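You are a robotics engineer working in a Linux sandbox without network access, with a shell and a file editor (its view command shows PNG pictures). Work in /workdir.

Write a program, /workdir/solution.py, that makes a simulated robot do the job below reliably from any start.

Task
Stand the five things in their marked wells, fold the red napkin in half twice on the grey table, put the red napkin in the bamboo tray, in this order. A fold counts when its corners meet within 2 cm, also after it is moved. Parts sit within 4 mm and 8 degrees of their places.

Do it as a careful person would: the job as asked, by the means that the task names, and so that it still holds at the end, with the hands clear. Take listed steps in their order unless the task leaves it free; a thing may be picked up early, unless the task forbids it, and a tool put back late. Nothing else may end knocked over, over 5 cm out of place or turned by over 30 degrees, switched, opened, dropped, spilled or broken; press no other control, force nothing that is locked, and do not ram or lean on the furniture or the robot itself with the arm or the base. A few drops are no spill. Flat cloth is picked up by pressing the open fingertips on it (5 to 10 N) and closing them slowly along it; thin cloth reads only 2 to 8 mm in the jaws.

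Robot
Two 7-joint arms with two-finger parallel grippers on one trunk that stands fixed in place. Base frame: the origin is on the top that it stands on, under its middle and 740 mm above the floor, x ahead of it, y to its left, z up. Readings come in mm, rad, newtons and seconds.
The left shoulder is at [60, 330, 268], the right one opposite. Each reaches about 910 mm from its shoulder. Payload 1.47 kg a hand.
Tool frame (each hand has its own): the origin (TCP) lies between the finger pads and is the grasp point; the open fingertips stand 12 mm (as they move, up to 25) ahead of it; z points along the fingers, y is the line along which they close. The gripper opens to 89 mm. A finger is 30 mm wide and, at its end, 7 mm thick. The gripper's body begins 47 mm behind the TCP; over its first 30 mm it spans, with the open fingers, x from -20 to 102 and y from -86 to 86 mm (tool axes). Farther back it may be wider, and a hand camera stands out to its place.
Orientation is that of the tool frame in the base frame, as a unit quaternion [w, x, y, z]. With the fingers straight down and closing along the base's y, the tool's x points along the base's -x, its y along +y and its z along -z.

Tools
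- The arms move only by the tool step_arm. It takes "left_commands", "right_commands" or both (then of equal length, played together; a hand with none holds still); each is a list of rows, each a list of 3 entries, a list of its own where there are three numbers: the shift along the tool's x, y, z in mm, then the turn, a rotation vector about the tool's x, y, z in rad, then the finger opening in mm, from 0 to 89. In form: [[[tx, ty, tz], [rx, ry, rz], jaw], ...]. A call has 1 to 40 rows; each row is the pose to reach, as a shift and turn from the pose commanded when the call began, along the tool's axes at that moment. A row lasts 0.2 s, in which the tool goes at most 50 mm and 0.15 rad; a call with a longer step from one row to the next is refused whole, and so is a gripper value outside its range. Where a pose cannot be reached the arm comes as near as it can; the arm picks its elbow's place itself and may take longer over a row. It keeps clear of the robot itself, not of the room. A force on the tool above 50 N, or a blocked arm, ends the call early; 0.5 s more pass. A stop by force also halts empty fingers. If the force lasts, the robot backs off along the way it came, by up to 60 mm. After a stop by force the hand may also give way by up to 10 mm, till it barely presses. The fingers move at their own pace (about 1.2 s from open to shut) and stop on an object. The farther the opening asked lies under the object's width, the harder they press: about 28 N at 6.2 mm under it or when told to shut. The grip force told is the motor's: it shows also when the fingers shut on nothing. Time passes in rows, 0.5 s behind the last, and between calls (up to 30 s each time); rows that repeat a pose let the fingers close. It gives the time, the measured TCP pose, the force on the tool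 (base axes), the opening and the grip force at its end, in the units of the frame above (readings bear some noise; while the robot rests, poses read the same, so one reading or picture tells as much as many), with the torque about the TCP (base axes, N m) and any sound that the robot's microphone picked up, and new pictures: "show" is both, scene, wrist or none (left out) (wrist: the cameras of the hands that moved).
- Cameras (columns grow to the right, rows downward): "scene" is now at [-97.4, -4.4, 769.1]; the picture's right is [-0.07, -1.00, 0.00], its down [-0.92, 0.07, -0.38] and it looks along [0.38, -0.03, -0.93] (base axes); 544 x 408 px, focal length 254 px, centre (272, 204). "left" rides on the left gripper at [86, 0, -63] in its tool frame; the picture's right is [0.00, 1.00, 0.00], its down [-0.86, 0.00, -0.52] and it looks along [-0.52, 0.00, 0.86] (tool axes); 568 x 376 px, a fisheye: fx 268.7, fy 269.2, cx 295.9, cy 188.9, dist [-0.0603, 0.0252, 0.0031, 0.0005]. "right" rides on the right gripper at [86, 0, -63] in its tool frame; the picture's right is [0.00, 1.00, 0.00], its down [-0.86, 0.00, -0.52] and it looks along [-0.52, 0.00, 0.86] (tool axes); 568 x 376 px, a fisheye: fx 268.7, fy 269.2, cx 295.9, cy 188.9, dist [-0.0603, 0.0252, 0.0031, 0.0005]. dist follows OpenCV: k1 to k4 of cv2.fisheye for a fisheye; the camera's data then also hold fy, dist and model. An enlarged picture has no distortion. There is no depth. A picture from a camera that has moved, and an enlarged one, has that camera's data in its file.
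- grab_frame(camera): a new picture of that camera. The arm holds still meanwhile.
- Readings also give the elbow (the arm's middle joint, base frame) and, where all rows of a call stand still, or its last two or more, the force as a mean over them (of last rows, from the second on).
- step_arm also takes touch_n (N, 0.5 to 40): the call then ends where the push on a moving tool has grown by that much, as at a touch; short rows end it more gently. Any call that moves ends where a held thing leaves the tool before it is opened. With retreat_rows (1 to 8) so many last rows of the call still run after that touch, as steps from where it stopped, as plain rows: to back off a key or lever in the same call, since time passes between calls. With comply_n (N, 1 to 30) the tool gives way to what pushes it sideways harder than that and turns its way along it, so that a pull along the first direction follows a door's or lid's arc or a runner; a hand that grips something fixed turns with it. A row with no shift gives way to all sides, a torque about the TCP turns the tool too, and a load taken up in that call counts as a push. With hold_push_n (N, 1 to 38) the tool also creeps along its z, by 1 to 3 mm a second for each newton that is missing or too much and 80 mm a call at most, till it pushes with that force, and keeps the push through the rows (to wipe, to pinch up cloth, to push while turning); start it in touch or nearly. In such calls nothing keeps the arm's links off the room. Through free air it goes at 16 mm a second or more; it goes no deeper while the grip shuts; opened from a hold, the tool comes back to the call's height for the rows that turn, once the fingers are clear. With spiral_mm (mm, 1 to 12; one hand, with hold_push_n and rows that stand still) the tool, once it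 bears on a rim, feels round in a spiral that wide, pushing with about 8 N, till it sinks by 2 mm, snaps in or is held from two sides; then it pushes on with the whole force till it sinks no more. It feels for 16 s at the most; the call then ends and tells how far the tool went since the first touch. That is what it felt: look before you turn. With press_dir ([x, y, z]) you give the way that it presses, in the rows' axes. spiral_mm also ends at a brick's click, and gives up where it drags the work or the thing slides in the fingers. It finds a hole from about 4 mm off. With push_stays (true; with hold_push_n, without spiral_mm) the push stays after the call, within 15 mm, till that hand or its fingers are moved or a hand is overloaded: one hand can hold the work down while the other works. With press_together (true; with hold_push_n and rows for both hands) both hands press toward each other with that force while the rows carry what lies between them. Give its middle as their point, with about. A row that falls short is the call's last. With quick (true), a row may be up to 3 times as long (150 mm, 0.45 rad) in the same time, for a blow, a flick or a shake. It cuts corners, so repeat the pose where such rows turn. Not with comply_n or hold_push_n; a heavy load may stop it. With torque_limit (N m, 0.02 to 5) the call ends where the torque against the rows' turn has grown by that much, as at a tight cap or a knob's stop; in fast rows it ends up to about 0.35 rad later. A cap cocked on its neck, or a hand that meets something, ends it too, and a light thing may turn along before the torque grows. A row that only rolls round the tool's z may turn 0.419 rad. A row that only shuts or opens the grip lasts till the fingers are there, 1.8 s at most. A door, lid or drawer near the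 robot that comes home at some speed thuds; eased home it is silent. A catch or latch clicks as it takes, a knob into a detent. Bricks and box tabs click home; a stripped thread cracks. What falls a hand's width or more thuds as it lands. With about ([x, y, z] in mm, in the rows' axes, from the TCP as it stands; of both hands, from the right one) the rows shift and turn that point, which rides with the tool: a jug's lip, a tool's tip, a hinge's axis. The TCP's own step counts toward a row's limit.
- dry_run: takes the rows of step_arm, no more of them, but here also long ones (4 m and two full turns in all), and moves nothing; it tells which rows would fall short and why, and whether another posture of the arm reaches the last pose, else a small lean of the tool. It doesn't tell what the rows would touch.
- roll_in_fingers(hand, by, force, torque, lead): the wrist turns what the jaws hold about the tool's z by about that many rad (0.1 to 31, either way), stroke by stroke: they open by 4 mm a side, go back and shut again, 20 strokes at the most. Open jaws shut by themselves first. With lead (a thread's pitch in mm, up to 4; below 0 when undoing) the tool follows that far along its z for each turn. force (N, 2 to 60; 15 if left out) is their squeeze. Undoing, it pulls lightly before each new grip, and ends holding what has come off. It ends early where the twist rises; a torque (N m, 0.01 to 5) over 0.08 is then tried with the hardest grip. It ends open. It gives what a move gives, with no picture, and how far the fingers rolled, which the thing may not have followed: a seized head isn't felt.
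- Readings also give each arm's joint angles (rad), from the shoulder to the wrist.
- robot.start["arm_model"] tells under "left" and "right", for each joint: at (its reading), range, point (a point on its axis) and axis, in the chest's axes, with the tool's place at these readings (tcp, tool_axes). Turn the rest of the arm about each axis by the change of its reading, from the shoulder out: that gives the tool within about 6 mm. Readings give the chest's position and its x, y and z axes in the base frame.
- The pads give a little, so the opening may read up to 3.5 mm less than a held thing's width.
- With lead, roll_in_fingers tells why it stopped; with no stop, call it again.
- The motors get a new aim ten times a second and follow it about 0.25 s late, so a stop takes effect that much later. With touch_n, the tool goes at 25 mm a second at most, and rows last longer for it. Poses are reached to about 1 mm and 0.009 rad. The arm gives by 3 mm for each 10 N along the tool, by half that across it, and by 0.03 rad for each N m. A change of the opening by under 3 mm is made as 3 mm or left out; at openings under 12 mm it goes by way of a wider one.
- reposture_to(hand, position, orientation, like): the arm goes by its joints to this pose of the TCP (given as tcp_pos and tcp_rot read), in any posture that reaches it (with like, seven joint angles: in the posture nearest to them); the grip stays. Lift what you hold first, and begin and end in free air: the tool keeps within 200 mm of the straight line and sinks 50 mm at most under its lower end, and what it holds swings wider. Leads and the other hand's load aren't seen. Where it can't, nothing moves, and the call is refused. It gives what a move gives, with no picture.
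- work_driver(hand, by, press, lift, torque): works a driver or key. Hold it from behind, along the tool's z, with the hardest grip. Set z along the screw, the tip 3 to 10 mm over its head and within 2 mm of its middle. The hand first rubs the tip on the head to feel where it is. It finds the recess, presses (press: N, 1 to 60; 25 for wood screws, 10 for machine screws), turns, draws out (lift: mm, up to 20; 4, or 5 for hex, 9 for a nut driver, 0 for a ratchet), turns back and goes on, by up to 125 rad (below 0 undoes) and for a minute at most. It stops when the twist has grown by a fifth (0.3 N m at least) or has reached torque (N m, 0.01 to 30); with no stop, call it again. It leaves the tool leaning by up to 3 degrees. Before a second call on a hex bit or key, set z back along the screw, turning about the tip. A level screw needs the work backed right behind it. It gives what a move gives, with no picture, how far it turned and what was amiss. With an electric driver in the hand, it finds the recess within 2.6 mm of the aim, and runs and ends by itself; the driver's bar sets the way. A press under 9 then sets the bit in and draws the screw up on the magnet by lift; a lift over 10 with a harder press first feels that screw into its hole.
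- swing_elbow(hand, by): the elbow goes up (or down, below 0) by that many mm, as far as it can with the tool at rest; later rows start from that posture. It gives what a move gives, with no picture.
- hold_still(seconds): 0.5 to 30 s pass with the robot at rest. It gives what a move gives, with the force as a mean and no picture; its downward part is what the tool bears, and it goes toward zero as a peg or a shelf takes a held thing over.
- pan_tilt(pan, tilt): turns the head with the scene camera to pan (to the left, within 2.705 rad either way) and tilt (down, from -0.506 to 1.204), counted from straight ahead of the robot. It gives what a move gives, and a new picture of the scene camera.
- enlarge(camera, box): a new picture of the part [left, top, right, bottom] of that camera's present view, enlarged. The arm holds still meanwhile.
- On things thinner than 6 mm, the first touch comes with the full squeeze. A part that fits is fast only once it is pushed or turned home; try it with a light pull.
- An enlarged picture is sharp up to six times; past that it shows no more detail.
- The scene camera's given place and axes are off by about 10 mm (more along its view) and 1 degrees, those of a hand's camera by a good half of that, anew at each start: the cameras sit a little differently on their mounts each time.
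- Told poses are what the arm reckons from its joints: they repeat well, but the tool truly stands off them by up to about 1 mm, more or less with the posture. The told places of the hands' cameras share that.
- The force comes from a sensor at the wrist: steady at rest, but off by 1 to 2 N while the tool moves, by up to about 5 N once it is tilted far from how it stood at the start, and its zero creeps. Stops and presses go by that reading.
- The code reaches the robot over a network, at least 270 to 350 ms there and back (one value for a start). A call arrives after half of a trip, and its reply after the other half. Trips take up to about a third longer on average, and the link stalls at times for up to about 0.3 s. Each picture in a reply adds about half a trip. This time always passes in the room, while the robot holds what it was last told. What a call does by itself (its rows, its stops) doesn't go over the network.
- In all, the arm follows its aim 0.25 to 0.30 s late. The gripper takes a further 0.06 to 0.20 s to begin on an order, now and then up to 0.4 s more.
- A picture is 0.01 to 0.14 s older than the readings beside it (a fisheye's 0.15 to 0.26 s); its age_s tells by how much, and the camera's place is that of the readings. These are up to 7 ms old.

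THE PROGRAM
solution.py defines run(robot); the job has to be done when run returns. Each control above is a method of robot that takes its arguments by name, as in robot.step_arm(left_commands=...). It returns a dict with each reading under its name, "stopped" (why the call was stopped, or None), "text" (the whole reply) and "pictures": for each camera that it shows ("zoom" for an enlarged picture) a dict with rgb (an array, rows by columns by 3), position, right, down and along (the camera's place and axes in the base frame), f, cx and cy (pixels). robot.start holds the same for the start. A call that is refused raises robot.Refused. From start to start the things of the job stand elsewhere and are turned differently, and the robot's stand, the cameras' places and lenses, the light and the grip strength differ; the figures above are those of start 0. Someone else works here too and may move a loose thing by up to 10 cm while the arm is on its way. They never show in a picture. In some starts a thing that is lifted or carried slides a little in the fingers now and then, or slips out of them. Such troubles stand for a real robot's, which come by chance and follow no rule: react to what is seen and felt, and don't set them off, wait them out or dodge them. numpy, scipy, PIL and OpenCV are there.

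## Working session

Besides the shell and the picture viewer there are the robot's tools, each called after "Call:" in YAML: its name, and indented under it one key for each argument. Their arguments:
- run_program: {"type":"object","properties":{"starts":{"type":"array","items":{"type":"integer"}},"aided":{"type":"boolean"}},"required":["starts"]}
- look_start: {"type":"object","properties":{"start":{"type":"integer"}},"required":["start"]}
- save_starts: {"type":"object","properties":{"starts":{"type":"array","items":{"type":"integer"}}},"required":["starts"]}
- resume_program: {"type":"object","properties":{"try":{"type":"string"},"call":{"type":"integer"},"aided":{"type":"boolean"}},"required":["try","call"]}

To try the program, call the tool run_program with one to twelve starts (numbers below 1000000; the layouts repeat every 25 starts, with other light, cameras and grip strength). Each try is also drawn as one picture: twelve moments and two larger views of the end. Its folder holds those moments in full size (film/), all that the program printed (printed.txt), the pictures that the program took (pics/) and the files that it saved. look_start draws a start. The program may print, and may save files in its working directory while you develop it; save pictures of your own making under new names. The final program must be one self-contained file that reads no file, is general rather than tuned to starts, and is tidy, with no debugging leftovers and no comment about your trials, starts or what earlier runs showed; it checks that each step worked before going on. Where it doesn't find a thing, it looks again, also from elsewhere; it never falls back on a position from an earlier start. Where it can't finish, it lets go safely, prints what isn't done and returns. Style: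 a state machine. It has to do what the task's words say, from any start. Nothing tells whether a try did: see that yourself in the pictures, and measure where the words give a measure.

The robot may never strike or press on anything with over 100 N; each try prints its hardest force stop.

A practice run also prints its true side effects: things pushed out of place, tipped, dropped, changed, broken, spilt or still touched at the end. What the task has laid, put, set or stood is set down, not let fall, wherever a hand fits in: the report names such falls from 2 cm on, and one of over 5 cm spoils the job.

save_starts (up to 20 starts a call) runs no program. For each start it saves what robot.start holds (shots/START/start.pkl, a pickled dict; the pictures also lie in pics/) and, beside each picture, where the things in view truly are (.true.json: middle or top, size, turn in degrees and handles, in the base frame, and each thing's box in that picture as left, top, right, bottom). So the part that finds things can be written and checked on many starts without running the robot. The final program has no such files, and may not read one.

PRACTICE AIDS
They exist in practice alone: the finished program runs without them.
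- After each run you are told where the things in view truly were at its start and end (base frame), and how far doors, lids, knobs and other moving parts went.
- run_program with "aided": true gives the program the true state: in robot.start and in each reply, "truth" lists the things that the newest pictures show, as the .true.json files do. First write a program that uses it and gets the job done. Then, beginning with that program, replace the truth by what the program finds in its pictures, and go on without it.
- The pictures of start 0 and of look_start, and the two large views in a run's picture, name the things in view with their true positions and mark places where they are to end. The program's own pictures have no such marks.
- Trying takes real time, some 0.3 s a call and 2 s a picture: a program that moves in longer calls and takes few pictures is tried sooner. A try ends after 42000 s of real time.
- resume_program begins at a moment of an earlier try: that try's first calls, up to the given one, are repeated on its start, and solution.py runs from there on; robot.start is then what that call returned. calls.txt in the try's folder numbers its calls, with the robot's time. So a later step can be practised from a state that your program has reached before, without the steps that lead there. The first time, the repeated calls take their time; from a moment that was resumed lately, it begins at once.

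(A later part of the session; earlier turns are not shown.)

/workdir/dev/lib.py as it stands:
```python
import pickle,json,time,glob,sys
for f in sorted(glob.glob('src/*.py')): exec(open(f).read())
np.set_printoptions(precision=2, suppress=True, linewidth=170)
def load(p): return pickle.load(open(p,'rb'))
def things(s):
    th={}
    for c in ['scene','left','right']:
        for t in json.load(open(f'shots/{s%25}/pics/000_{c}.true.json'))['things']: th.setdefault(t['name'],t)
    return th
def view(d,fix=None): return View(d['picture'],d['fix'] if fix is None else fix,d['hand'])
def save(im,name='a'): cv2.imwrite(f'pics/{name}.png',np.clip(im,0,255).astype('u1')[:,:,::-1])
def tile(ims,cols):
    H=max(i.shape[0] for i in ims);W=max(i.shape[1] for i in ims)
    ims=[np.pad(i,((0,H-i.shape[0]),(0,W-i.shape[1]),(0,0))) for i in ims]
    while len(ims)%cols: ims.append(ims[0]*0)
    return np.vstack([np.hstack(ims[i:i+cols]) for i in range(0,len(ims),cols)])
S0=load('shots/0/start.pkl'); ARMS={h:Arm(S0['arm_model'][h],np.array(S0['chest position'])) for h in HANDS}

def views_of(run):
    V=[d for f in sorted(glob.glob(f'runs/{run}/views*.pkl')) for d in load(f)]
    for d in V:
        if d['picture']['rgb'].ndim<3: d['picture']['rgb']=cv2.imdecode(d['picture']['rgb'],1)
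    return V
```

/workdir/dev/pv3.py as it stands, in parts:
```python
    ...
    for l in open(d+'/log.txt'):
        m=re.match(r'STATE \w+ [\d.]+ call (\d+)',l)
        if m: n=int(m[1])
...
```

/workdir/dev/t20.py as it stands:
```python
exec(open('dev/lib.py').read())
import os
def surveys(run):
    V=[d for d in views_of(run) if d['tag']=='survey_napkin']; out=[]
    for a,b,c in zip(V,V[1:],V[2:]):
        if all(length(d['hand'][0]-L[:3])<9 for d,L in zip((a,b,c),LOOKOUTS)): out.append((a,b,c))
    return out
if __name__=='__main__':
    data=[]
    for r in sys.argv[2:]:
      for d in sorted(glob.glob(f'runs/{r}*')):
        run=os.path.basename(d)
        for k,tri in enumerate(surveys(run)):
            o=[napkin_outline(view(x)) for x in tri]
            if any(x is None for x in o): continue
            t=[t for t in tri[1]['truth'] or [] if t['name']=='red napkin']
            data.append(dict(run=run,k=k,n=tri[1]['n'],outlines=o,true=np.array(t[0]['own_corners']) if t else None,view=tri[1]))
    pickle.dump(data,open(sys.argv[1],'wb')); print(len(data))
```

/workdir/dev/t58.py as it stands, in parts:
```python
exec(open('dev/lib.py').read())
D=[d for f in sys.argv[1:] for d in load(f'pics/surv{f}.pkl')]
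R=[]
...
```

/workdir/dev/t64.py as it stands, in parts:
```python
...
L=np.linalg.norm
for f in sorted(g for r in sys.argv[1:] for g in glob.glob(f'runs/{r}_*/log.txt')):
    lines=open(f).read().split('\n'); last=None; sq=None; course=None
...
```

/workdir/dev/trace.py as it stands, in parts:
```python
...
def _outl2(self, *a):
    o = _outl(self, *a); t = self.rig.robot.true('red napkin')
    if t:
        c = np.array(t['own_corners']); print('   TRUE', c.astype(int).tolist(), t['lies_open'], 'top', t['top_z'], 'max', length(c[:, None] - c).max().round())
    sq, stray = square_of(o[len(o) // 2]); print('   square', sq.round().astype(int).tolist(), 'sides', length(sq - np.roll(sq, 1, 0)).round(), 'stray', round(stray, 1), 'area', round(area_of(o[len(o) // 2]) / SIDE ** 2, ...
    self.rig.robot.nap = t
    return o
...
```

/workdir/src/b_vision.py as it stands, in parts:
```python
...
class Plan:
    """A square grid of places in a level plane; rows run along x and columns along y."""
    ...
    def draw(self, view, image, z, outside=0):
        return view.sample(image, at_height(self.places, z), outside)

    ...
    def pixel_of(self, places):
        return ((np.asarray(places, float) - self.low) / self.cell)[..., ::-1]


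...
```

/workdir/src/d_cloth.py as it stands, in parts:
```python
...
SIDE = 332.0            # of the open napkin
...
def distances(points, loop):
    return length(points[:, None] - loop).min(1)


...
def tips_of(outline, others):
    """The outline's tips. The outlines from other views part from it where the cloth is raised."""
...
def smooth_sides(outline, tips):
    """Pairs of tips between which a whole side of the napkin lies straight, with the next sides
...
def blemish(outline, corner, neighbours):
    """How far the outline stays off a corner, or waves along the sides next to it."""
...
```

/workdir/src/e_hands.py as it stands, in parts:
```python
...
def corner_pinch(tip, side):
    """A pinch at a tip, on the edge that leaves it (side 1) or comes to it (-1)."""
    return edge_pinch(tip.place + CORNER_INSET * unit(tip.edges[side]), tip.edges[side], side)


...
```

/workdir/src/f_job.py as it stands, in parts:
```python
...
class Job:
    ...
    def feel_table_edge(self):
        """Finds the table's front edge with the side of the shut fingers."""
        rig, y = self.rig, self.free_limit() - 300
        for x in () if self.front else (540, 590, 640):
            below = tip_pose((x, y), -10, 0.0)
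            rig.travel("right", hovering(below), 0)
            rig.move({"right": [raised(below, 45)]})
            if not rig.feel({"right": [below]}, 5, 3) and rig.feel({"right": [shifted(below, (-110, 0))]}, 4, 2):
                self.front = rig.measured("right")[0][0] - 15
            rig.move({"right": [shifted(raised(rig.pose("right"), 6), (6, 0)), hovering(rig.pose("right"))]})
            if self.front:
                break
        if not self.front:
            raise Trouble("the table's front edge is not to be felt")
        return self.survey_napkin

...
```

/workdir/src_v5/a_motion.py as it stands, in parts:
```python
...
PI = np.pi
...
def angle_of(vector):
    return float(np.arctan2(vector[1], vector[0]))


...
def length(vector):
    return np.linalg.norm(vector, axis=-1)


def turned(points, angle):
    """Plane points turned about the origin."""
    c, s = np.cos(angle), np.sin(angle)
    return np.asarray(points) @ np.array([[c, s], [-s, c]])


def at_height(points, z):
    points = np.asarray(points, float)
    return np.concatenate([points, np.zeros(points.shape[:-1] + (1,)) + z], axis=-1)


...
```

```bash
cd /workdir && time python3 dev/t20.py pics/surv064.pkl 064 && cat > dev/t65.py <<'E'
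# features of each smooth-side hold against its outcome
exec(open('dev/lib.py').read())
import re
D=[d for f in sys.argv[1:] for d in load(f'pics/surv{f}.pkl')]
def pinches(run):
    out=[];n=0
    for l in open(f'runs/{run}/log.txt'):
        m=re.match(r'STATE \w+ [\d.]+ call (\d+)',l)
        if m: n=int(m[1])
        if l.startswith('   pinch '): out.append([n,l.split()[1],eval(l[l.index('{'):]),True])
        if l.startswith('Trouble') and out and out[-1][0]==n: out[-1][3]=False
    return out
def square_err(c):
    # distance of each true corner from the best rigid square (robust)
    best=None
    Q=np.array([[0,0],[1,0],[1,1],[0,1]])*SIDE
    for flip in (1,-1):
      for i,j in combinations(range(4),2):
        q=Q*(1,flip); a=angle_of(c[j,:2]-c[i,:2])-angle_of(q[j]-q[i]); p=turned(q-(q[i]+q[j])/2,a)+(c[i,:2]+c[j,:2])/2
        e=length(c-at_height(p,1)); s=np.sqrt(e).sum()
        if best is None or s<best[0]: best=(s,e,flip)
    return best[1],best[2]
ROWS=[]
for d,e in zip(D,D[1:]):
    if d['run']!=e['run'] or d['true'] is None or e['true'] is None: continue
    P=[p for p in pinches(d['run']) if d['n']<=p[0]<e['n']]
    if len(P)!=1 or not P[0][3] or P[0][1]=='half' or len(P[0][2])!=2: continue
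    a,o,b=d['outlines']; tips=tips_of(o,(a,b)); pin=np.array([p[0] for p in P[0][2].values()])
    for stray,f,s in smooth_sides(o,tips):
        q=np.array([corner_pinch(f,1)[:2],corner_pinch(s,-1)[:2]])
        if min(length(q-pin).max(),length(q[::-1]-pin).max())<6:
            ROWS.append(dict(d=d,e=e,kind=P[0][1],f=f,s=s,stray=stray,err=square_err(e['true'])[0],held=[p[3] for p in P[0][2].values()])); break
if __name__=='__main__':
  out=[]
  for r in ROWS:
    if r['kind']!='edge': continue
    o=r['d']['outlines'][1]; f,s=r['f'].place,r['s'].place; u=(s-f)/length(s-f); v=turned(u,PI/2)
    prof=[[distances((p+t*v)[None],o)[0] for t in (0,40,80,160,240,280,320)] for p in (f,s)]
    bl=[blemish(o,f,[s,f+v]),blemish(o,s,[f,s+v])]
    eh=r['err'][r['held']]; et=np.delete(r['err'],r['held'])
    out.append((r['err'].max(),f"{r['d']['run'][:3]} {r['d']['run'].split('start')[1]:2} {r['d']['k']:2} held {eh.round().astype(int)} trail {et.round().astype(int)} | w {length(s-f):.0f} stray {r['stray']:.0f} blem {np.round(bl).astype(int)} trust {r['f'].trust:.2f} {r['s'].trust:.2f} {np.round(prof[0]).astype(int)} {np.round(prof[1]).astype(int)}"))
  for x in sorted(out): print(x[1])
E
python3 dev/t65.py 058 060 062 064
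```

```text
92
062 47  7 held [0 2] trail [3 1] | w 329 stray 6 blem [4 3] trust 0.59 0.39 [2 3 2 1 3 4 5] [ 1  2  4  4  4  7 22]
064 59  4 held [3 3] trail [1 1] | w 326 stray 10 blem [3 5] trust 0.64 0.33 [2 3 3 3 4 5 8] [ 1  6  5  3  2  1 19]
062 48  7 held [3 0] trail [4 0] | w 331 stray 6 blem [3 4] trust 0.06 0.72 [3 1 2 5 6 5 4] [2 2 6 8 7 6 9]
060 37  3 held [0 0] trail [4 5] | w 329 stray 7 blem [3 4] trust 0.74 0.60 [2 2 2 1 5 8 2] [1 6 4 1 2 6 8]
064 62  2 held [1 0] trail [5 4] | w 326 stray 6 blem [2 2] trust 0.50 0.40 [ 2  2  3  5  9  5 35] [ 2  2  2  5  1  2 14]
064 61  1 held [0 5] trail [4 3] | w 331 stray 5 blem [4 2] trust 0.61 0.52 [ 2  2  4  9 15 18 20] [ 1  1  0  5  9  6 22]
064 70  2 held [1 5] trail [1 4] | w 333 stray 5 blem [3 3] trust 0.22 0.57 [ 3  1  2  1  5  8 10] [3 2 4 4 3 1 7]
058 19  4 held [1 1] trail [6 6] | w 334 stray 7 blem [5 5] trust 0.47 0.24 [1 1 1 3 1 2 3] [ 5  1  3  1  2  2 28]
060 41  5 held [1 2] trail [6 1] | w 332 stray 4 blem [3 3] trust 0.21 0.52 [2 1 4 5 4 1 0] [2 3 2 2 1 1 1]
058 13  3 held [0 0] trail [6 5] | w 334 stray 6 blem [5 2] trust 0.60 0.35 [ 3  1  4 10 26 38 43] [ 2  1  1  1  7 11 26]
058 13  4 held [4 0] trail [6 2] | w 333 stray 5 blem [3 3] trust 0.67 0.62 [3 3 1 1 1 2 2] [1 4 2 1 1 5 3]
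064 65  3 held [6 1] trail [2 0] | w 338 stray 7 blem [3 2] trust 0.10 0.59 [3 4 1 1 4 6 2] [ 2  1  5 18 39 37 46]
060 43  2 held [1 4] trail [6 4] | w 339 stray 9 blem [5 3] trust 0.54 0.48 [ 4  3  5  8  9  7 10] [1 2 1 1 1 3 4]
060 43  1 held [4 0] trail [5 7] | w 336 stray 10 blem [6 2] trust 0.57 0.57 [ 3  3  8 19 31 37 49] [ 1  0  1  2  4 13 52]
060 36  4 held [0 2] trail [3 7] | w 330 stray 6 blem [2 4] trust 0.72 0.65 [ 2  0  1  9 30 52 84] [ 1  2  4  4  6 18 35]
064 59  7 held [0 7] trail [5 0] | w 335 stray 5 blem [2 2] trust 0.64 0.62 [ 2  1  4  4  3 14 44] [1 2 1 2 4 1 2]
064 68  1 held [6 0] trail [0 8] | w 330 stray 10 blem [7 3] trust 0.57 0.76 [ 1  4  8 14 20 22 44] [ 1  1  2  2  8 19 46]
062 55  1 held [1 1] trail [3 8] | w 337 stray 16 blem [9 2] trust 0.66 0.56 [ 2  6 13 25 34 34 46] [ 1  1  2  1  3 17 50]
058 0   3 held [3 0] trail [8 0] | w 334 stray 13 blem [7 1] trust 0.60 0.03 [ 2  6 11 32 19 32 65] [ 1  0  1  2 12 32 65]
064 65  6 held [1 9] trail [4 1] | w 331 stray 7 blem [5 4] trust 0.37 0.40 [1 1 1 1 2 2 3] [ 2  1  1  1  3  6 19]
064 60  1 held [ 5 10] trail [0 0] | w 332 stray 8 blem [7 3] trust 0.46 0.61 [ 0  4  7 12 15 18 42] [ 2  1  3  3  6 15 40]
062 56  1 held [2 6] trail [ 2 10] | w 332 stray 5 blem [4 2] trust 0.74 0.65 [ 2  3  5  9 13 17 36] [ 1  1  1  2  1 20 55]
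058 9   4 held [3 1] trail [ 1 11] | w 340 stray 12 blem [4 3] trust 0.62 0.60 [ 2  3  7 29 30  7 10] [ 2  2  3 11  9 12  9]
064 67  1 held [ 0 11] trail [0 6] | w 329 stray 9 blem [6 2] trust 0.55 0.62 [ 2  2  7 12 19 24 35] [1 1 1 3 2 0 7]
060 42  5 held [11  1] trail [1 6] | w 331 stray 10 blem [7 5] trust 0.28 0.56 [ 0  7  9 13 12 11 22] [ 3  0  3  6  9 11 15]
060 45  5 held [2 1] trail [ 8 12] | w 335 stray 6 blem [3 3] trust 0.32 0.65 [2 2 5 4 1 1 5] [2 1 4 7 9 7 3]
058 16  4 held [1 7] trail [ 1 12] | w 334 stray 6 blem [3 4] trust 0.60 0.45 [ 3  2  1  1  4 11 24] [ 3  1  3  4  2 30 64]
058 17  4 held [ 4 13] trail [1 1] | w 331 stray 5 blem [4 4] trust 0.18 0.46 [3 1 2 4 7 7 8] [ 3  1  1  5  7 10 17]
060 37  2 held [14  1] trail [9 1] | w 334 stray 8 blem [5 3] trust 0.62 0.46 [ 2  1  2  1  1  7 16] [ 3  2  3  6 16 20 26]
064 63  2 held [14  2] trail [2 6] | w 326 stray 7 blem [4 3] trust 0.58 0.52 [2 3 1 4 5 4 8] [ 1  3  3  4  2  9 47]
060 38  2 held [6 8] trail [ 2 14] | w 326 stray 8 blem [8 4] trust 0.21 0.69 [1 4 4 1 4 8 7] [1 5 5 5 3 2 0]
060 45  4 held [ 1 16] trail [ 1 10] | w 333 stray 14 blem [3 9] trust 0.63 0.24 [ 0  4  1  5  6 10 11] [ 2  1  2  6  9 13  8]
062 49  6 held [ 2 13] trail [10 16] | w 334 stray 6 blem [3 5] trust 0.03 0.50 [ 0  1  1  0  3  6 11] [ 3  0  5 11 18 21 12]
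062 49  1 held [ 2 10] trail [ 2 17] | w 328 stray 5 blem [3 2] trust 0.56 0.58 [ 1  2  1  4  1 39 77] [ 2  1  0  5 10  5 19]
064 64  2 held [2 2] trail [ 7 17] | w 325 stray 10 blem [5 4] trust 0.56 0.48 [ 2  4  6  3  2  4 23] [ 1  2  2  1  0  3 24]
060 38  4 held [4 1] trail [ 0 17] | w 336 stray 5 blem [3 3] trust 0.70 0.75 [2 2 3 5 5 4 7] [1 2 1 1 2 3 3]
060 38  3 held [1 1] trail [ 3 18] | w 326 stray 11 blem [5 7] trust 0.59 0.69 [1 5 6 5 2 3 2] [3 2 2 4 6 6 6]
060 41  4 held [ 4 18] trail [0 0] | w 335 stray 7 blem [4 4] trust 0.38 0.33 [4 1 1 2 4 2 6] [ 4  3  5 10 11  7 23]
062 58  5 held [2 0] trail [ 0 20] | w 331 stray 5 blem [3 4] trust 0.62 0.52 [2 2 2 0 1 1 3] [ 2  1  1  1  2  5 24]
062 53  6 held [2 6] trail [ 2 20] | w 330 stray 5 blem [3 4] trust 0.65 0.62 [ 3  3  2  4  4  1 11] [3 1 2 2 1 3 3]
060 39  5 held [2 2] trail [ 8 22] | w 333 stray 4 blem [4 3] trust 0.02 0.60 [ 2  1  2  3  7  9 31] [ 1  2  4  4  7  6 25]
060 39  6 held [0 1] trail [ 7 22] | w 330 stray 8 blem [3 6] trust 0.65 0.47 [2 3 3 4 4 2 7] [1 7 7 8 8 8 7]
064 61  8 held [23  1] trail [11  1] | w 330 stray 4 blem [3 2] trust 0.62 0.52 [3 0 2 2 3 2 2] [2 0 3 6 4 7 6]
062 51  1 held [23 19] trail [0 0] | w 327 stray 8 blem [8 2] trust 0.22 0.49 [ 5  5  2  2  4 36 76] [ 2  0  2  2  6 14 33]
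062 49  2 held [24  3] trail [1 1] | w 325 stray 16 blem [9 4] trust 0.10 0.53 [ 5 10 12 15 15 13 12] [ 3  1  5 10 10  9  8]
062 58  6 held [13  0] trail [ 0 24] | w 334 stray 5 blem [3 4] trust 0.53 0.67 [ 2  3  3  4  1  4 14] [1 2 1 3 1 1 3]
064 61 10 held [25  1] trail [19  0] | w 332 stray 5 blem [5 2] trust 0.07 0.62 [5 1 3 4 3 3 3] [ 2  3  1  0  2  4 11]
062 49  5 held [ 2 26] trail [ 2 22] | w 325 stray 10 blem [4 4] trust 0.37 0.17 [ 0  1  0  0  5  9 14] [ 1  4  1  5  9  9 19]
058 23  2 held [0 1] trail [ 8 27] | w 327 stray 7 blem [4 2] trust 0.46 0.33 [3 4 4 3 1 2 2] [ 1  1  3  3  4  8 19]
062 48  6 held [ 1 27] trail [3 1] | w 332 stray 20 blem [ 5 16] trust 0.64 0.17 [ 1  2  6 14 21 24 26] [ 1  3  9 13 18  3 36]
064 69  2 held [28  6] trail [1 0] | w 342 stray 22 blem [11  5] trust 0.15 0.49 [ 4  5  7  3  1  9 28] [ 1  3  5  8 12 34 65]
058 23  3 held [ 4 28] trail [3 0] | w 331 stray 10 blem [5 7] trust 0.44 0.12 [1 1 5 7 7 7 8] [ 1  8 10 12 12 11  7]
060 38  1 held [10  0] trail [ 0 29] | w 325 stray 17 blem [9 4] trust 0.18 0.79 [ 1  4  3  2  6 46 83] [ 1  1  5  9 18 29 47]
064 70  1 held [ 8 31] trail [0 0] | w 318 stray 11 blem [3 5] trust 0.63 0.52 [ 1  1  0  7 10  5 12] [ 1  1  1  9  5  3 15]
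064 61  9 held [ 8 31] trail [0 0] | w 326 stray 15 blem [ 4 10] trust 0.51 0.16 [ 3  2  6 10 11 10 12] [ 3  9 12 18 21 21  4]
058 17  3 held [11 32] trail [2 2] | w 325 stray 13 blem [4 6] trust 0.37 0.17 [4 2 3 5 2 1 9] [3 2 4 6 5 8 5]
060 37  1 held [33  2] trail [ 2 29] | w 326 stray 12 blem [6 4] trust 0.18 0.70 [ 2  3  3  1  3 24 52] [ 1  2  4  9 16 16 47]
062 53  5 held [ 2 34] trail [ 1 24] | w 320 stray 11 blem [1 4] trust 0.70 0.66 [1 1 1 1 1 0 1] [ 2  4  5  5  6 11 10]
058 23  4 held [37  2] trail [6 2] | w 335 stray 9 blem [11  3] trust 0.08 0.31 [0 1 1 0 5 8 6] [ 3  1  2  3  6  8 11]
062 54  1 held [37 17] trail [0 0] | w 327 stray 12 blem [3 4] trust 0.48 0.56 [ 3  1  4 10 19  6 26] [ 2  2  4  7  9 19 55]
062 54  2 held [38 10] trail [0 0] | w 329 stray 8 blem [6 4] trust 0.46 0.51 [4 1 2 2 3 4 7] [2 1 1 1 1 0 1]
062 53  3 held [38  1] trail [40  1] | w 340 stray 17 blem [13  9] trust 0.17 0.53 [ 3  3  5  5  2  7 30] [ 2  5 13 23 35 40 47]
062 49  4 held [41 39] trail [2 2] | w 334 stray 23 blem [ 6 11] trust 0.58 0.13 [ 3  2  8 19 28 33 34] [ 2  7 11 19 27 26 13]
061 37 16 held [ 1 21] trail [ 7 43] | w 318 stray 16 blem [6 8] trust 0.47 0.53 [ 5  3  4  5  9  8 28] [ 5  7  9 13 16 16  2]
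061 37 17 held [ 3 18] trail [ 8 43] | w 320 stray 15 blem [7 8] trust 0.40 0.57 [ 6  3  4  5  9  9 27] [ 4  7  9 13 14 15  0]
061 37 15 held [ 1 20] trail [ 6 46] | w 321 stray 16 blem [8 6] trust 0.54 0.58 [ 2  6 10 14 20 20 36] [ 5  3  7  9  7  8 48]
062 53  8 held [30 48] trail [2 2] | w 320 stray 12 blem [2 6] trust 0.72 0.29 [ 1  1  1  0  3  7 15] [ 1  2  4 10 18 21 17]
058 23  1 held [0 0] trail [10 49] | w 330 stray 5 blem [3 2] trust 0.63 0.56 [ 2  1  3  4  5  1 38] [ 1  2  3  6  5  2 22]
060 42  1 held [3 3] trail [50 24] | w 334 stray 8 blem [5 3] trust 0.57 0.50 [ 2  2  6 11 12 14 28] [ 1  1  1  2  0  4 17]
062 53  2 held [44  0] trail [50  1] | w 329 stray 21 blem [15 11] trust 0.15 0.51 [  3   8  13  10  38  78 118] [ 3  8 15 25 60 68 79]
060 42  4 held [1 2] trail [52 21] | w 334 stray 8 blem [4 4] trust 0.64 0.40 [ 2  2  5  6  6  6 10] [ 3  3  6 21 24 24 27]
062 58  1 held [52  0] trail [ 0 33] | w 321 stray 12 blem [9 4] trust 0.18 0.67 [ 2  1  2  8 12 26 64] [ 1  1  3  3  4  9 39]
060 38  5 held [2 1] trail [52 25] | w 338 stray 7 blem [3 3] trust 0.67 0.71 [2 2 4 5 5 2 6] [2 1 1 2 1 0 1]
062 53  7 held [53  2] trail [33  2] | w 326 stray 17 blem [9 5] trust 0.20 0.59 [ 1 12 14 20 24 25  5] [ 3  3  8 15 16 17 16]
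062 48  3 held [57  1] trail [15  1] | w 325 stray 23 blem [8 8] trust 0.01 0.69 [ 1  4 10 20 28 22 18] [ 3  0  5 14 21 24 22]
060 40  1 held [58  3] trail [ 3 13] | w 320 stray 14 blem [10  4] trust 0.20 0.58 [ 1  1  2  8 25 60 98] [ 1  2  3  3  7 16 33]
060 45  2 held [61  3] trail [ 2 30] | w 328 stray 12 blem [5 6] trust 0.19 0.44 [ 2  1  4 11  6 46 84] [ 4  6 10 13 14 19 51]
060 40  2 held [62  2] trail [ 2 17] | w 328 stray 13 blem [9 4] trust 0.28 0.51 [ 5  0  9 19 25 21 18] [ 2  2  6 10 16 20 23]
060 40  3 held [63  3] trail [ 2 14] | w 322 stray 20 blem [12  5] trust 0.39 0.50 [ 3  7 15 27 35 17 22] [ 3  5  8 14 20 23 28]
062 52  1 held [64 13] trail [1 1] | w 327 stray 10 blem [4 4] trust 0.21 0.68 [ 3  1  4  8  1 41 81] [ 2  1  4  6  8 10 40]
060 38  6 held [50  2] trail [65  2] | w 336 stray 13 blem [8 4] trust 0.11 0.63 [ 2  3  5 12 14 10 30] [ 3  2  6 13 17 19 24]
064 65  5 held [0 4] trail [66  0] | w 337 stray 14 blem [5 7] trust 0.04 0.59 [  1   3   2   1  77 117 157] [  2   4  10  17  79 118 158]
062 48  2 held [9 2] trail [66  2] | w 339 stray 11 blem [4 3] trust 0.59 0.45 [ 3  3  7 15 29 22 22] [ 3  1  2  8 18 23 26]
060 42  2 held [ 1 10] trail [66 11] | w 331 stray 14 blem [6 6] trust 0.52 0.42 [ 3  3  8 11 13 14 20] [ 2  3 13 16 18 16 14]
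062 47  3 held [7 0] trail [67  0] | w 330 stray 9 blem [5 6] trust 0.53 0.43 [ 3  3  8 28 32 33 32] [ 1  6  6  5  3  0 34]
062 47  1 held [5 1] trail [67  1] | w 331 stray 11 blem [ 4 17] trust 0.65 0.40 [ 2  2 10 28 37 20 20] [2 3 5 2 1 3 4]
060 42  3 held [1 7] trail [68  9] | w 329 stray 9 blem [5 5] trust 0.56 0.38 [ 3  5  7  9  7  7 12] [ 0  5  0 15 18 18 21]
062 47  4 held [70  9] trail [1 1] | w 325 stray 22 blem [7 8] trust 0.59 0.56 [ 2  7 12 22 29 23 17] [ 3  1  5 15 21 23 26]
058 19  3 held [3 0] trail [71  8] | w 338 stray 16 blem [4 3] trust 0.66 0.76 [ 2  3 10 27 37 18 28] [2 1 1 3 4 7 8]
061 37 12 held [66 93] trail [ 6 10] | w 318 stray 13 blem [2 8] trust 0.03 0.37 [ 2  1  3  5  3 15 51] [ 2  4  3  3  1  9 47]
058 13  2 held [94  0] trail [ 0 70] | w 335 stray 23 blem [11  8] trust 0.25 0.71 [ 5  1  1 23 54 59 78] [ 1  6 13 26 40 60 91]
064 62  1 held [99  3] trail [ 3 59] | w 323 stray 13 blem [10  3] trust 0.29 0.50 [ 0  5  6  7  6  4 12] [ 1  1  2  2  1  5 20]
064 63  1 held [13  1] trail [  1 103] | w 332 stray 10 blem [7 2] trust 0.44 0.60 [ 1  3  9 18 26 31 56] [ 1  1  2  0  6 14 34]
064 61 11 held [  4 104] trail [36  2] | w 332 stray 15 blem [ 6 13] trust 0.47 0.18 [ 1  3  6 12 15 16 19] [ 1  2  7 12 15 15  2]
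061 37 11 held [84  6] trail [116  10] | w 316 stray 16 blem [8 5] trust 0.47 0.58 [ 1  2  6 13 28 56 91] [  5   3   5  13  42  73 108]
060 44  6 held [  2 120] trail [  1 135] | w 324 stray 20 blem [ 6 10] trust 0.36 0.22 [ 1  4  8 27 52 63 82] [ 1  7 16 39 12 25 64]
060 41  1 held [ 15 203] trail [74 15] | w 340 stray 11 blem [8 6] trust 0.18 0.20 [ 2  6  4 31 56 66 83] [  3   0   5   6  61  98 137]
064 65 11 held [90 28] trail [ 28 290] | w 328 stray 23 blem [12 17] trust 0.10 0.19 [  1  16  10  42 111 149 188] [  2   5  16  68 140 179 218]
060 43  4 held [0 0] trail [276 305] | w 338 stray 11 blem [5 2] trust 0.21 0.07 [  1   7   6   8  83 122 161] [  2   0   1   3  73 113 153]
060 43  5 held [247 317] trail [1 1] | w 322 stray 15 blem [ 9 11] trust 0.23 0.13 [  6   8  10   6  85 125 164] [  4   0   5   2  77 117 156]
060 36  8 held [315   0] trail [333   0] | w 335 stray 8 blem [4 6] trust 0.62 0.30 [  2   2   1   2  78 118 158] [  1   2   3   5  75 115 155]
060 36  7 held [312   2] trail [336   2] | w 337 stray 11 blem [4 4] trust 0.68 0.47 [  1   3   5  20 100 136 174] [  3   4   7  17  84 123 163]
real	0m16.392s
user	0m15.297s
sys	0m1.585s
```

```bash
cd /workdir && cat > dev/t66.py <<'E'
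# close views of flawed corners after edge courses: before / after
import sys
A=sys.argv[1:]; sys.argv=['x','058','060','062','064']; __name__='x'
exec(open('dev/t65.py').read())
ims=[]
for r in ROWS:
    if r['kind']!='edge' or not 13<r['err'].max()<30: continue
    i=r['err'].argmax()
    if i in r['held']: continue
    for d in (r['d'],r['e']):
        c=d['true'][i]; v=view(d['view']); P=Plan(c[:2]-50,c[:2]+50,0.55)
        im=np.ascontiguousarray(np.clip(P.draw(v,v.rgb,1.0)[::-1,::-1]*1.3,0,255)); px=lambda p:tuple(int(a) for a in (np.array(im.shape[1::-1])-1-P.pixel_of(p[:2])))
        cv2.circle(im,px(c),2,(0,255,0),-1); cv2.putText(im,f"{d['run'][9:]} {d['k']} z{c[2]:.0f} e{r['err'][i]:.0f}",(2,12),0,0.45,(255,255,0),1); ims.append(im)
save(tile(ims,8))
E
python3 dev/t66.py
```

```text
(no output)
```

View /workdir/pics/a.png

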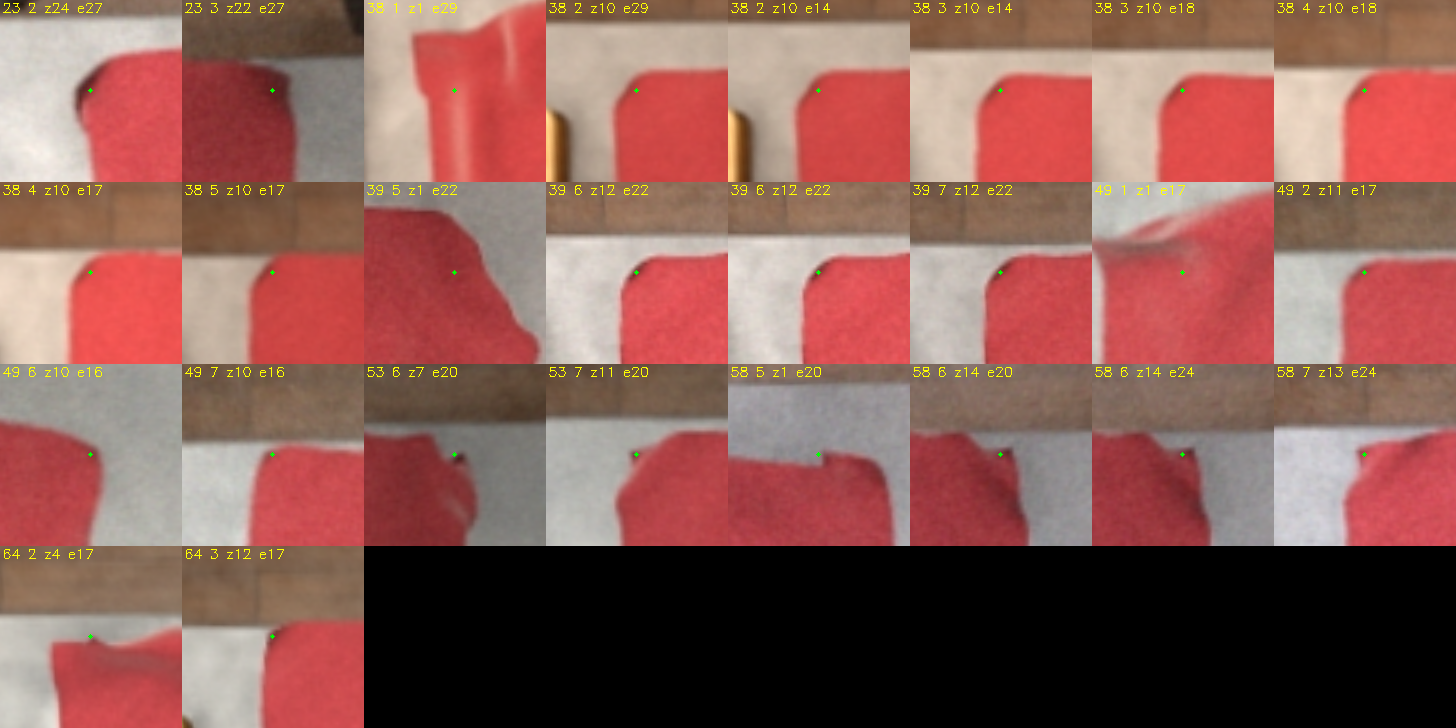

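```bash
cd /workdir && cat dev/t64.py; cat > dev/t67.py <<'E'
# after the first fold: close views of the two loose corner pairs, with truth; and the scoop readings that followed
exec(open('dev/lib.py').read())
import re,os
R=[]
for d in sorted(g for r in sys.argv[1:] for g in glob.glob(f'runs/{r}_*')):
    L=open(d+'/log.txt').read().split('\n'); V=None
    for i,l in enumerate(L):
        if l.startswith('STATE fold_once'):
            rest=L[i+1:]; st=[k for k,x in enumerate(rest) if x.startswith('STATE')]
            if not st or 'survey_napkin' not in rest[st[0]]: continue
            n=int(rest[st[0]].split()[-1]); V=V or views_of(os.path.basename(d))
            v=next((v for v in V if v['n']>n and v['tag']=='survey_napkin'),None)
            if v is None: continue
            t=[t for t in v['truth'] or [] if t['name']=='red napkin']
            if not t: continue
            c=np.array(t[0]['own_corners']); o=np.argsort(c[:,0]); 
            end=next((k for k,x in enumerate(rest) if x.startswith('STATE fold_once') or x.startswith('STATE spread')),len(rest))
            sc=[x.strip() for x in rest[:end] if 'scooped [' in x and 'SNAP' not in x]
            fin=[x.split('max')[-1] for x in rest[:end] if x.startswith('   TRUE')]
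            R.append((max(length(c[o[0]]-c[o[1]]),length(c[o[2]]-c[o[3]])),d[5:],v,c[o],sc,fin))
R.sort(key=lambda r:-r[0]); ims=[]
for e,run,v,c,sc,fin in R:
    print(run,round(length(c[0]-c[1])),round(length(c[2]-c[3])),c[:,2].round(),sc[:2],fin[-1:])
    if e>60 or len(ims)>=40: continue
    w=view(v)
    for pair in (c[:2],c[2:]):
        m=pair[:,:2].mean(0); P=Plan(m-50,m+50,0.55)
        im=np.ascontiguousarray(np.clip(P.draw(w,w.rgb,1.0)[::-1,::-1]*1.3,0,255)); px=lambda p:tuple(int(a) for a in (np.array(im.shape[1::-1])-1-P.pixel_of(p[:2])))
        for p in pair: cv2.circle(im,px(p),2,(0,255,0) if p[2]<pair[:,2].mean() else (0,255,255),-1)
        cv2.putText(im,f"{run[9:]} e{length(pair[0]-pair[1]):.0f} z{pair[0,2]:.0f},{pair[1,2]:.0f}",(2,12),0,0.45,(255,255,0),1); ims.append(im)
save(tile(ims,8))
E
python3 dev/t67.py 058 060 062 064
```

```text
# every first fold: state before, pinch, state after
import re,ast,glob,sys,numpy as np
L=np.linalg.norm
for f in sorted(g for r in sys.argv[1:] for g in glob.glob(f'runs/{r}_*/log.txt')):
    lines=open(f).read().split('\n'); last=None; sq=None; course=None
    for i,l in enumerate(lines):
        if l.startswith('   TRUE'): last=np.array(ast.literal_eval(re.search(r'\[\[.*\]\]',l).group(0)),float)
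        if l.startswith('   square'): sq=np.array(ast.literal_eval(re.search(r'\[\[.*?\]\]',l).group(0)),float)
        if l.startswith('   pinch half'):
            P=ast.literal_eval(l[l.index('{'):]); a,b=np.array(P['left'][0]),np.array(P['right'][0])
            nxt=[x for x in lines[i+1:i+8] if x.startswith('   TRUE') or x.startswith('Trouble')]
            if not nxt or nxt[0].startswith('Tr'): continue
            c=np.array(ast.literal_eval(re.search(r'\[\[.*\]\]',nxt[0]).group(0)),float)
            q=[x for x in lines[i+1:i+8] if x.startswith('   square')][0]
            u=(b-a)/L(b-a); v=np.array([-u[1],u[0]]); m=(a+b)/2
            out=''
            for name,su,sv in (('Llow',-1,-1),('Lup',-1,1),('Rlow',1,-1),('Rup',1,1)):
                k=np.argmin(L(last[:,:2]-(m+166*su*u+166*sv*v),axis=1)); e=L(sq-last[k,:2],axis=1).min()
                out+=f" {name} was {e:2.0f}/{last[k,2]:2.0f} -> {c[k,0]-308-166*su:3.0f},{c[k,1]-np.sort(c[:,1])[2]:3.0f},{c[k,2]:2.0f} |"
            print(f[5:8],f[14:-8].ljust(2),course.ljust(4),'y' if abs(u[1])>0.7 else 'x',out,'stray',re.search(r'stray (\S+)',q)[1])
        elif l.startswith('   pinch '): course=l.split()[1]
062_start49 29 43 [ 1. 11.  2.  6.] [] [' 346.0']
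064_start69 5 30 [1. 1. 2. 8.] ['scooped [3.2, 2.0]', 'scooped [3.2, 3.6]'] [' 26.0']
064_start64 15 29 [ 1. 11.  1.  2.] ['scooped [3.2, 2.0]', 'scooped [4.0, 4.0]'] [' 33.0']
064_start59 7 25 [1. 1. 1. 1.] [] [' 339.0']
064_start59 25 5 [1. 1. 1. 3.] [] [' 341.0']
060_start43 21 18 [ 1.  1.  1. 10.] [] [' 348.0']
064_start61 18 6 [  8.   7. -43. -49.] [] [' 306.0']
064_start65 17 17 [  14.   12.  -85. -100.] [] [' 255.0']
062_start56 17 5 [1. 1. 1. 1.] ['scooped [2.0, 2.0]'] [' 12.0']
062_start58 9 17 [ 1.  1. 12.  1.] ['scooped [2.8, 2.0]', 'scooped [2.8, 4.0]'] [' 12.0']
058_start16 16 5 [ 1. 14.  1.  1.] [] [' 314.0']
064_start60 13 7 [1. 3. 1. 1.] ['scooped [3.2, 2.3]'] [' 15.0']
060_start45 3 12 [ 1.  2. 12.  1.] ['scooped [2.3, 2.0]', 'scooped [12.1, 3.2]'] [' 69.0']
062_start51 8 11 [2. 1. 5. 1.] ['scooped [2.0, 2.0]'] [' 13.0']
062_start55 10 7 [1. 4. 1. 6.] ['scooped [2.3, 2.3]'] [' 9.0']
058_start9 4 10 [ 2.  1. 11.  1.] ['scooped [2.4, 11.9]', 'scooped [3.8, 14.3]'] [' 23.0']
064_start67 8 10 [1. 6. 1. 1.] ['scooped [1.9, 1.9]', 'scooped [3.2, 3.8]'] [' 13.0']
064_start70 8 10 [1. 2. 1. 2.] ['scooped [1.9, 1.9]', 'scooped [3.1, 3.6]'] [' 15.0']
064_start63 7 10 [8. 1. 8. 1.] ['scooped [2.4, 2.0]', 'scooped [3.1, 2.0]'] [' 24.0']
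060_start36 4 9 [1. 3. 1. 2.] ['scooped [2.4, 13.2]', 'scooped [3.3, 3.5]'] [' 52.0']
062_start54 6 9 [1. 1. 3. 4.] ['scooped [1.9, 2.6]'] [' 11.0']
064_start68 9 6 [1. 2. 1. 2.] ['scooped [2.4, 2.4]', 'scooped [3.2, 4.3]'] [' 9.0']
058_start19 8 6 [1. 7. 1. 1.] ['scooped [10.3, 1.9]'] [' 24.0']
060_start36 8 4 [1. 5. 1. 2.] ['scooped [10.3, 2.0]'] [' 319.0']
060_start37 4 8 [1. 3. 1. 1.] ['scooped [2.0, 2.3]', 'scooped [5.0, 4.3]'] [' 5.0']
062_start52 7 6 [2. 1. 2. 1.] ['scooped [2.5, 2.5]'] [' 10.0']
062_start47 6 6 [1. 1. 1. 1.] ['scooped [1.9, 1.9]'] [' 12.0']
060_start42 4 6 [3. 1. 7. 1.] ['scooped [2.7, 2.3]', 'scooped [4.6, 3.0]'] [' 6.0']
058_start0 5 2 [1. 1. 2. 1.] ['scooped [2.0, 2.0]', 'scooped [4.4, 3.6]'] [' 5.0']
058_start13 4 5 [1. 5. 5. 1.] ['scooped [2.4, 2.4]', 'scooped [12.4, 2.8]'] [' 76.0']
064_start62 4 1 [5. 1. 1. 1.] ['scooped [2.4, 2.0]', 'scooped [3.1, 4.1]'] [' 11.0']
064_start65 3 4 [1. 1. 1. 1.] [] [' 335.0']
062_start48 3 2 [1. 1. 1. 1.] ['scooped [1.9, 1.9]'] [' 12.0']
060_start41 2 1 [1. 2. 1. 1.] ['scooped [2.7, 2.4]', 'scooped [10.9, 3.2]'] [' 8.0']
```

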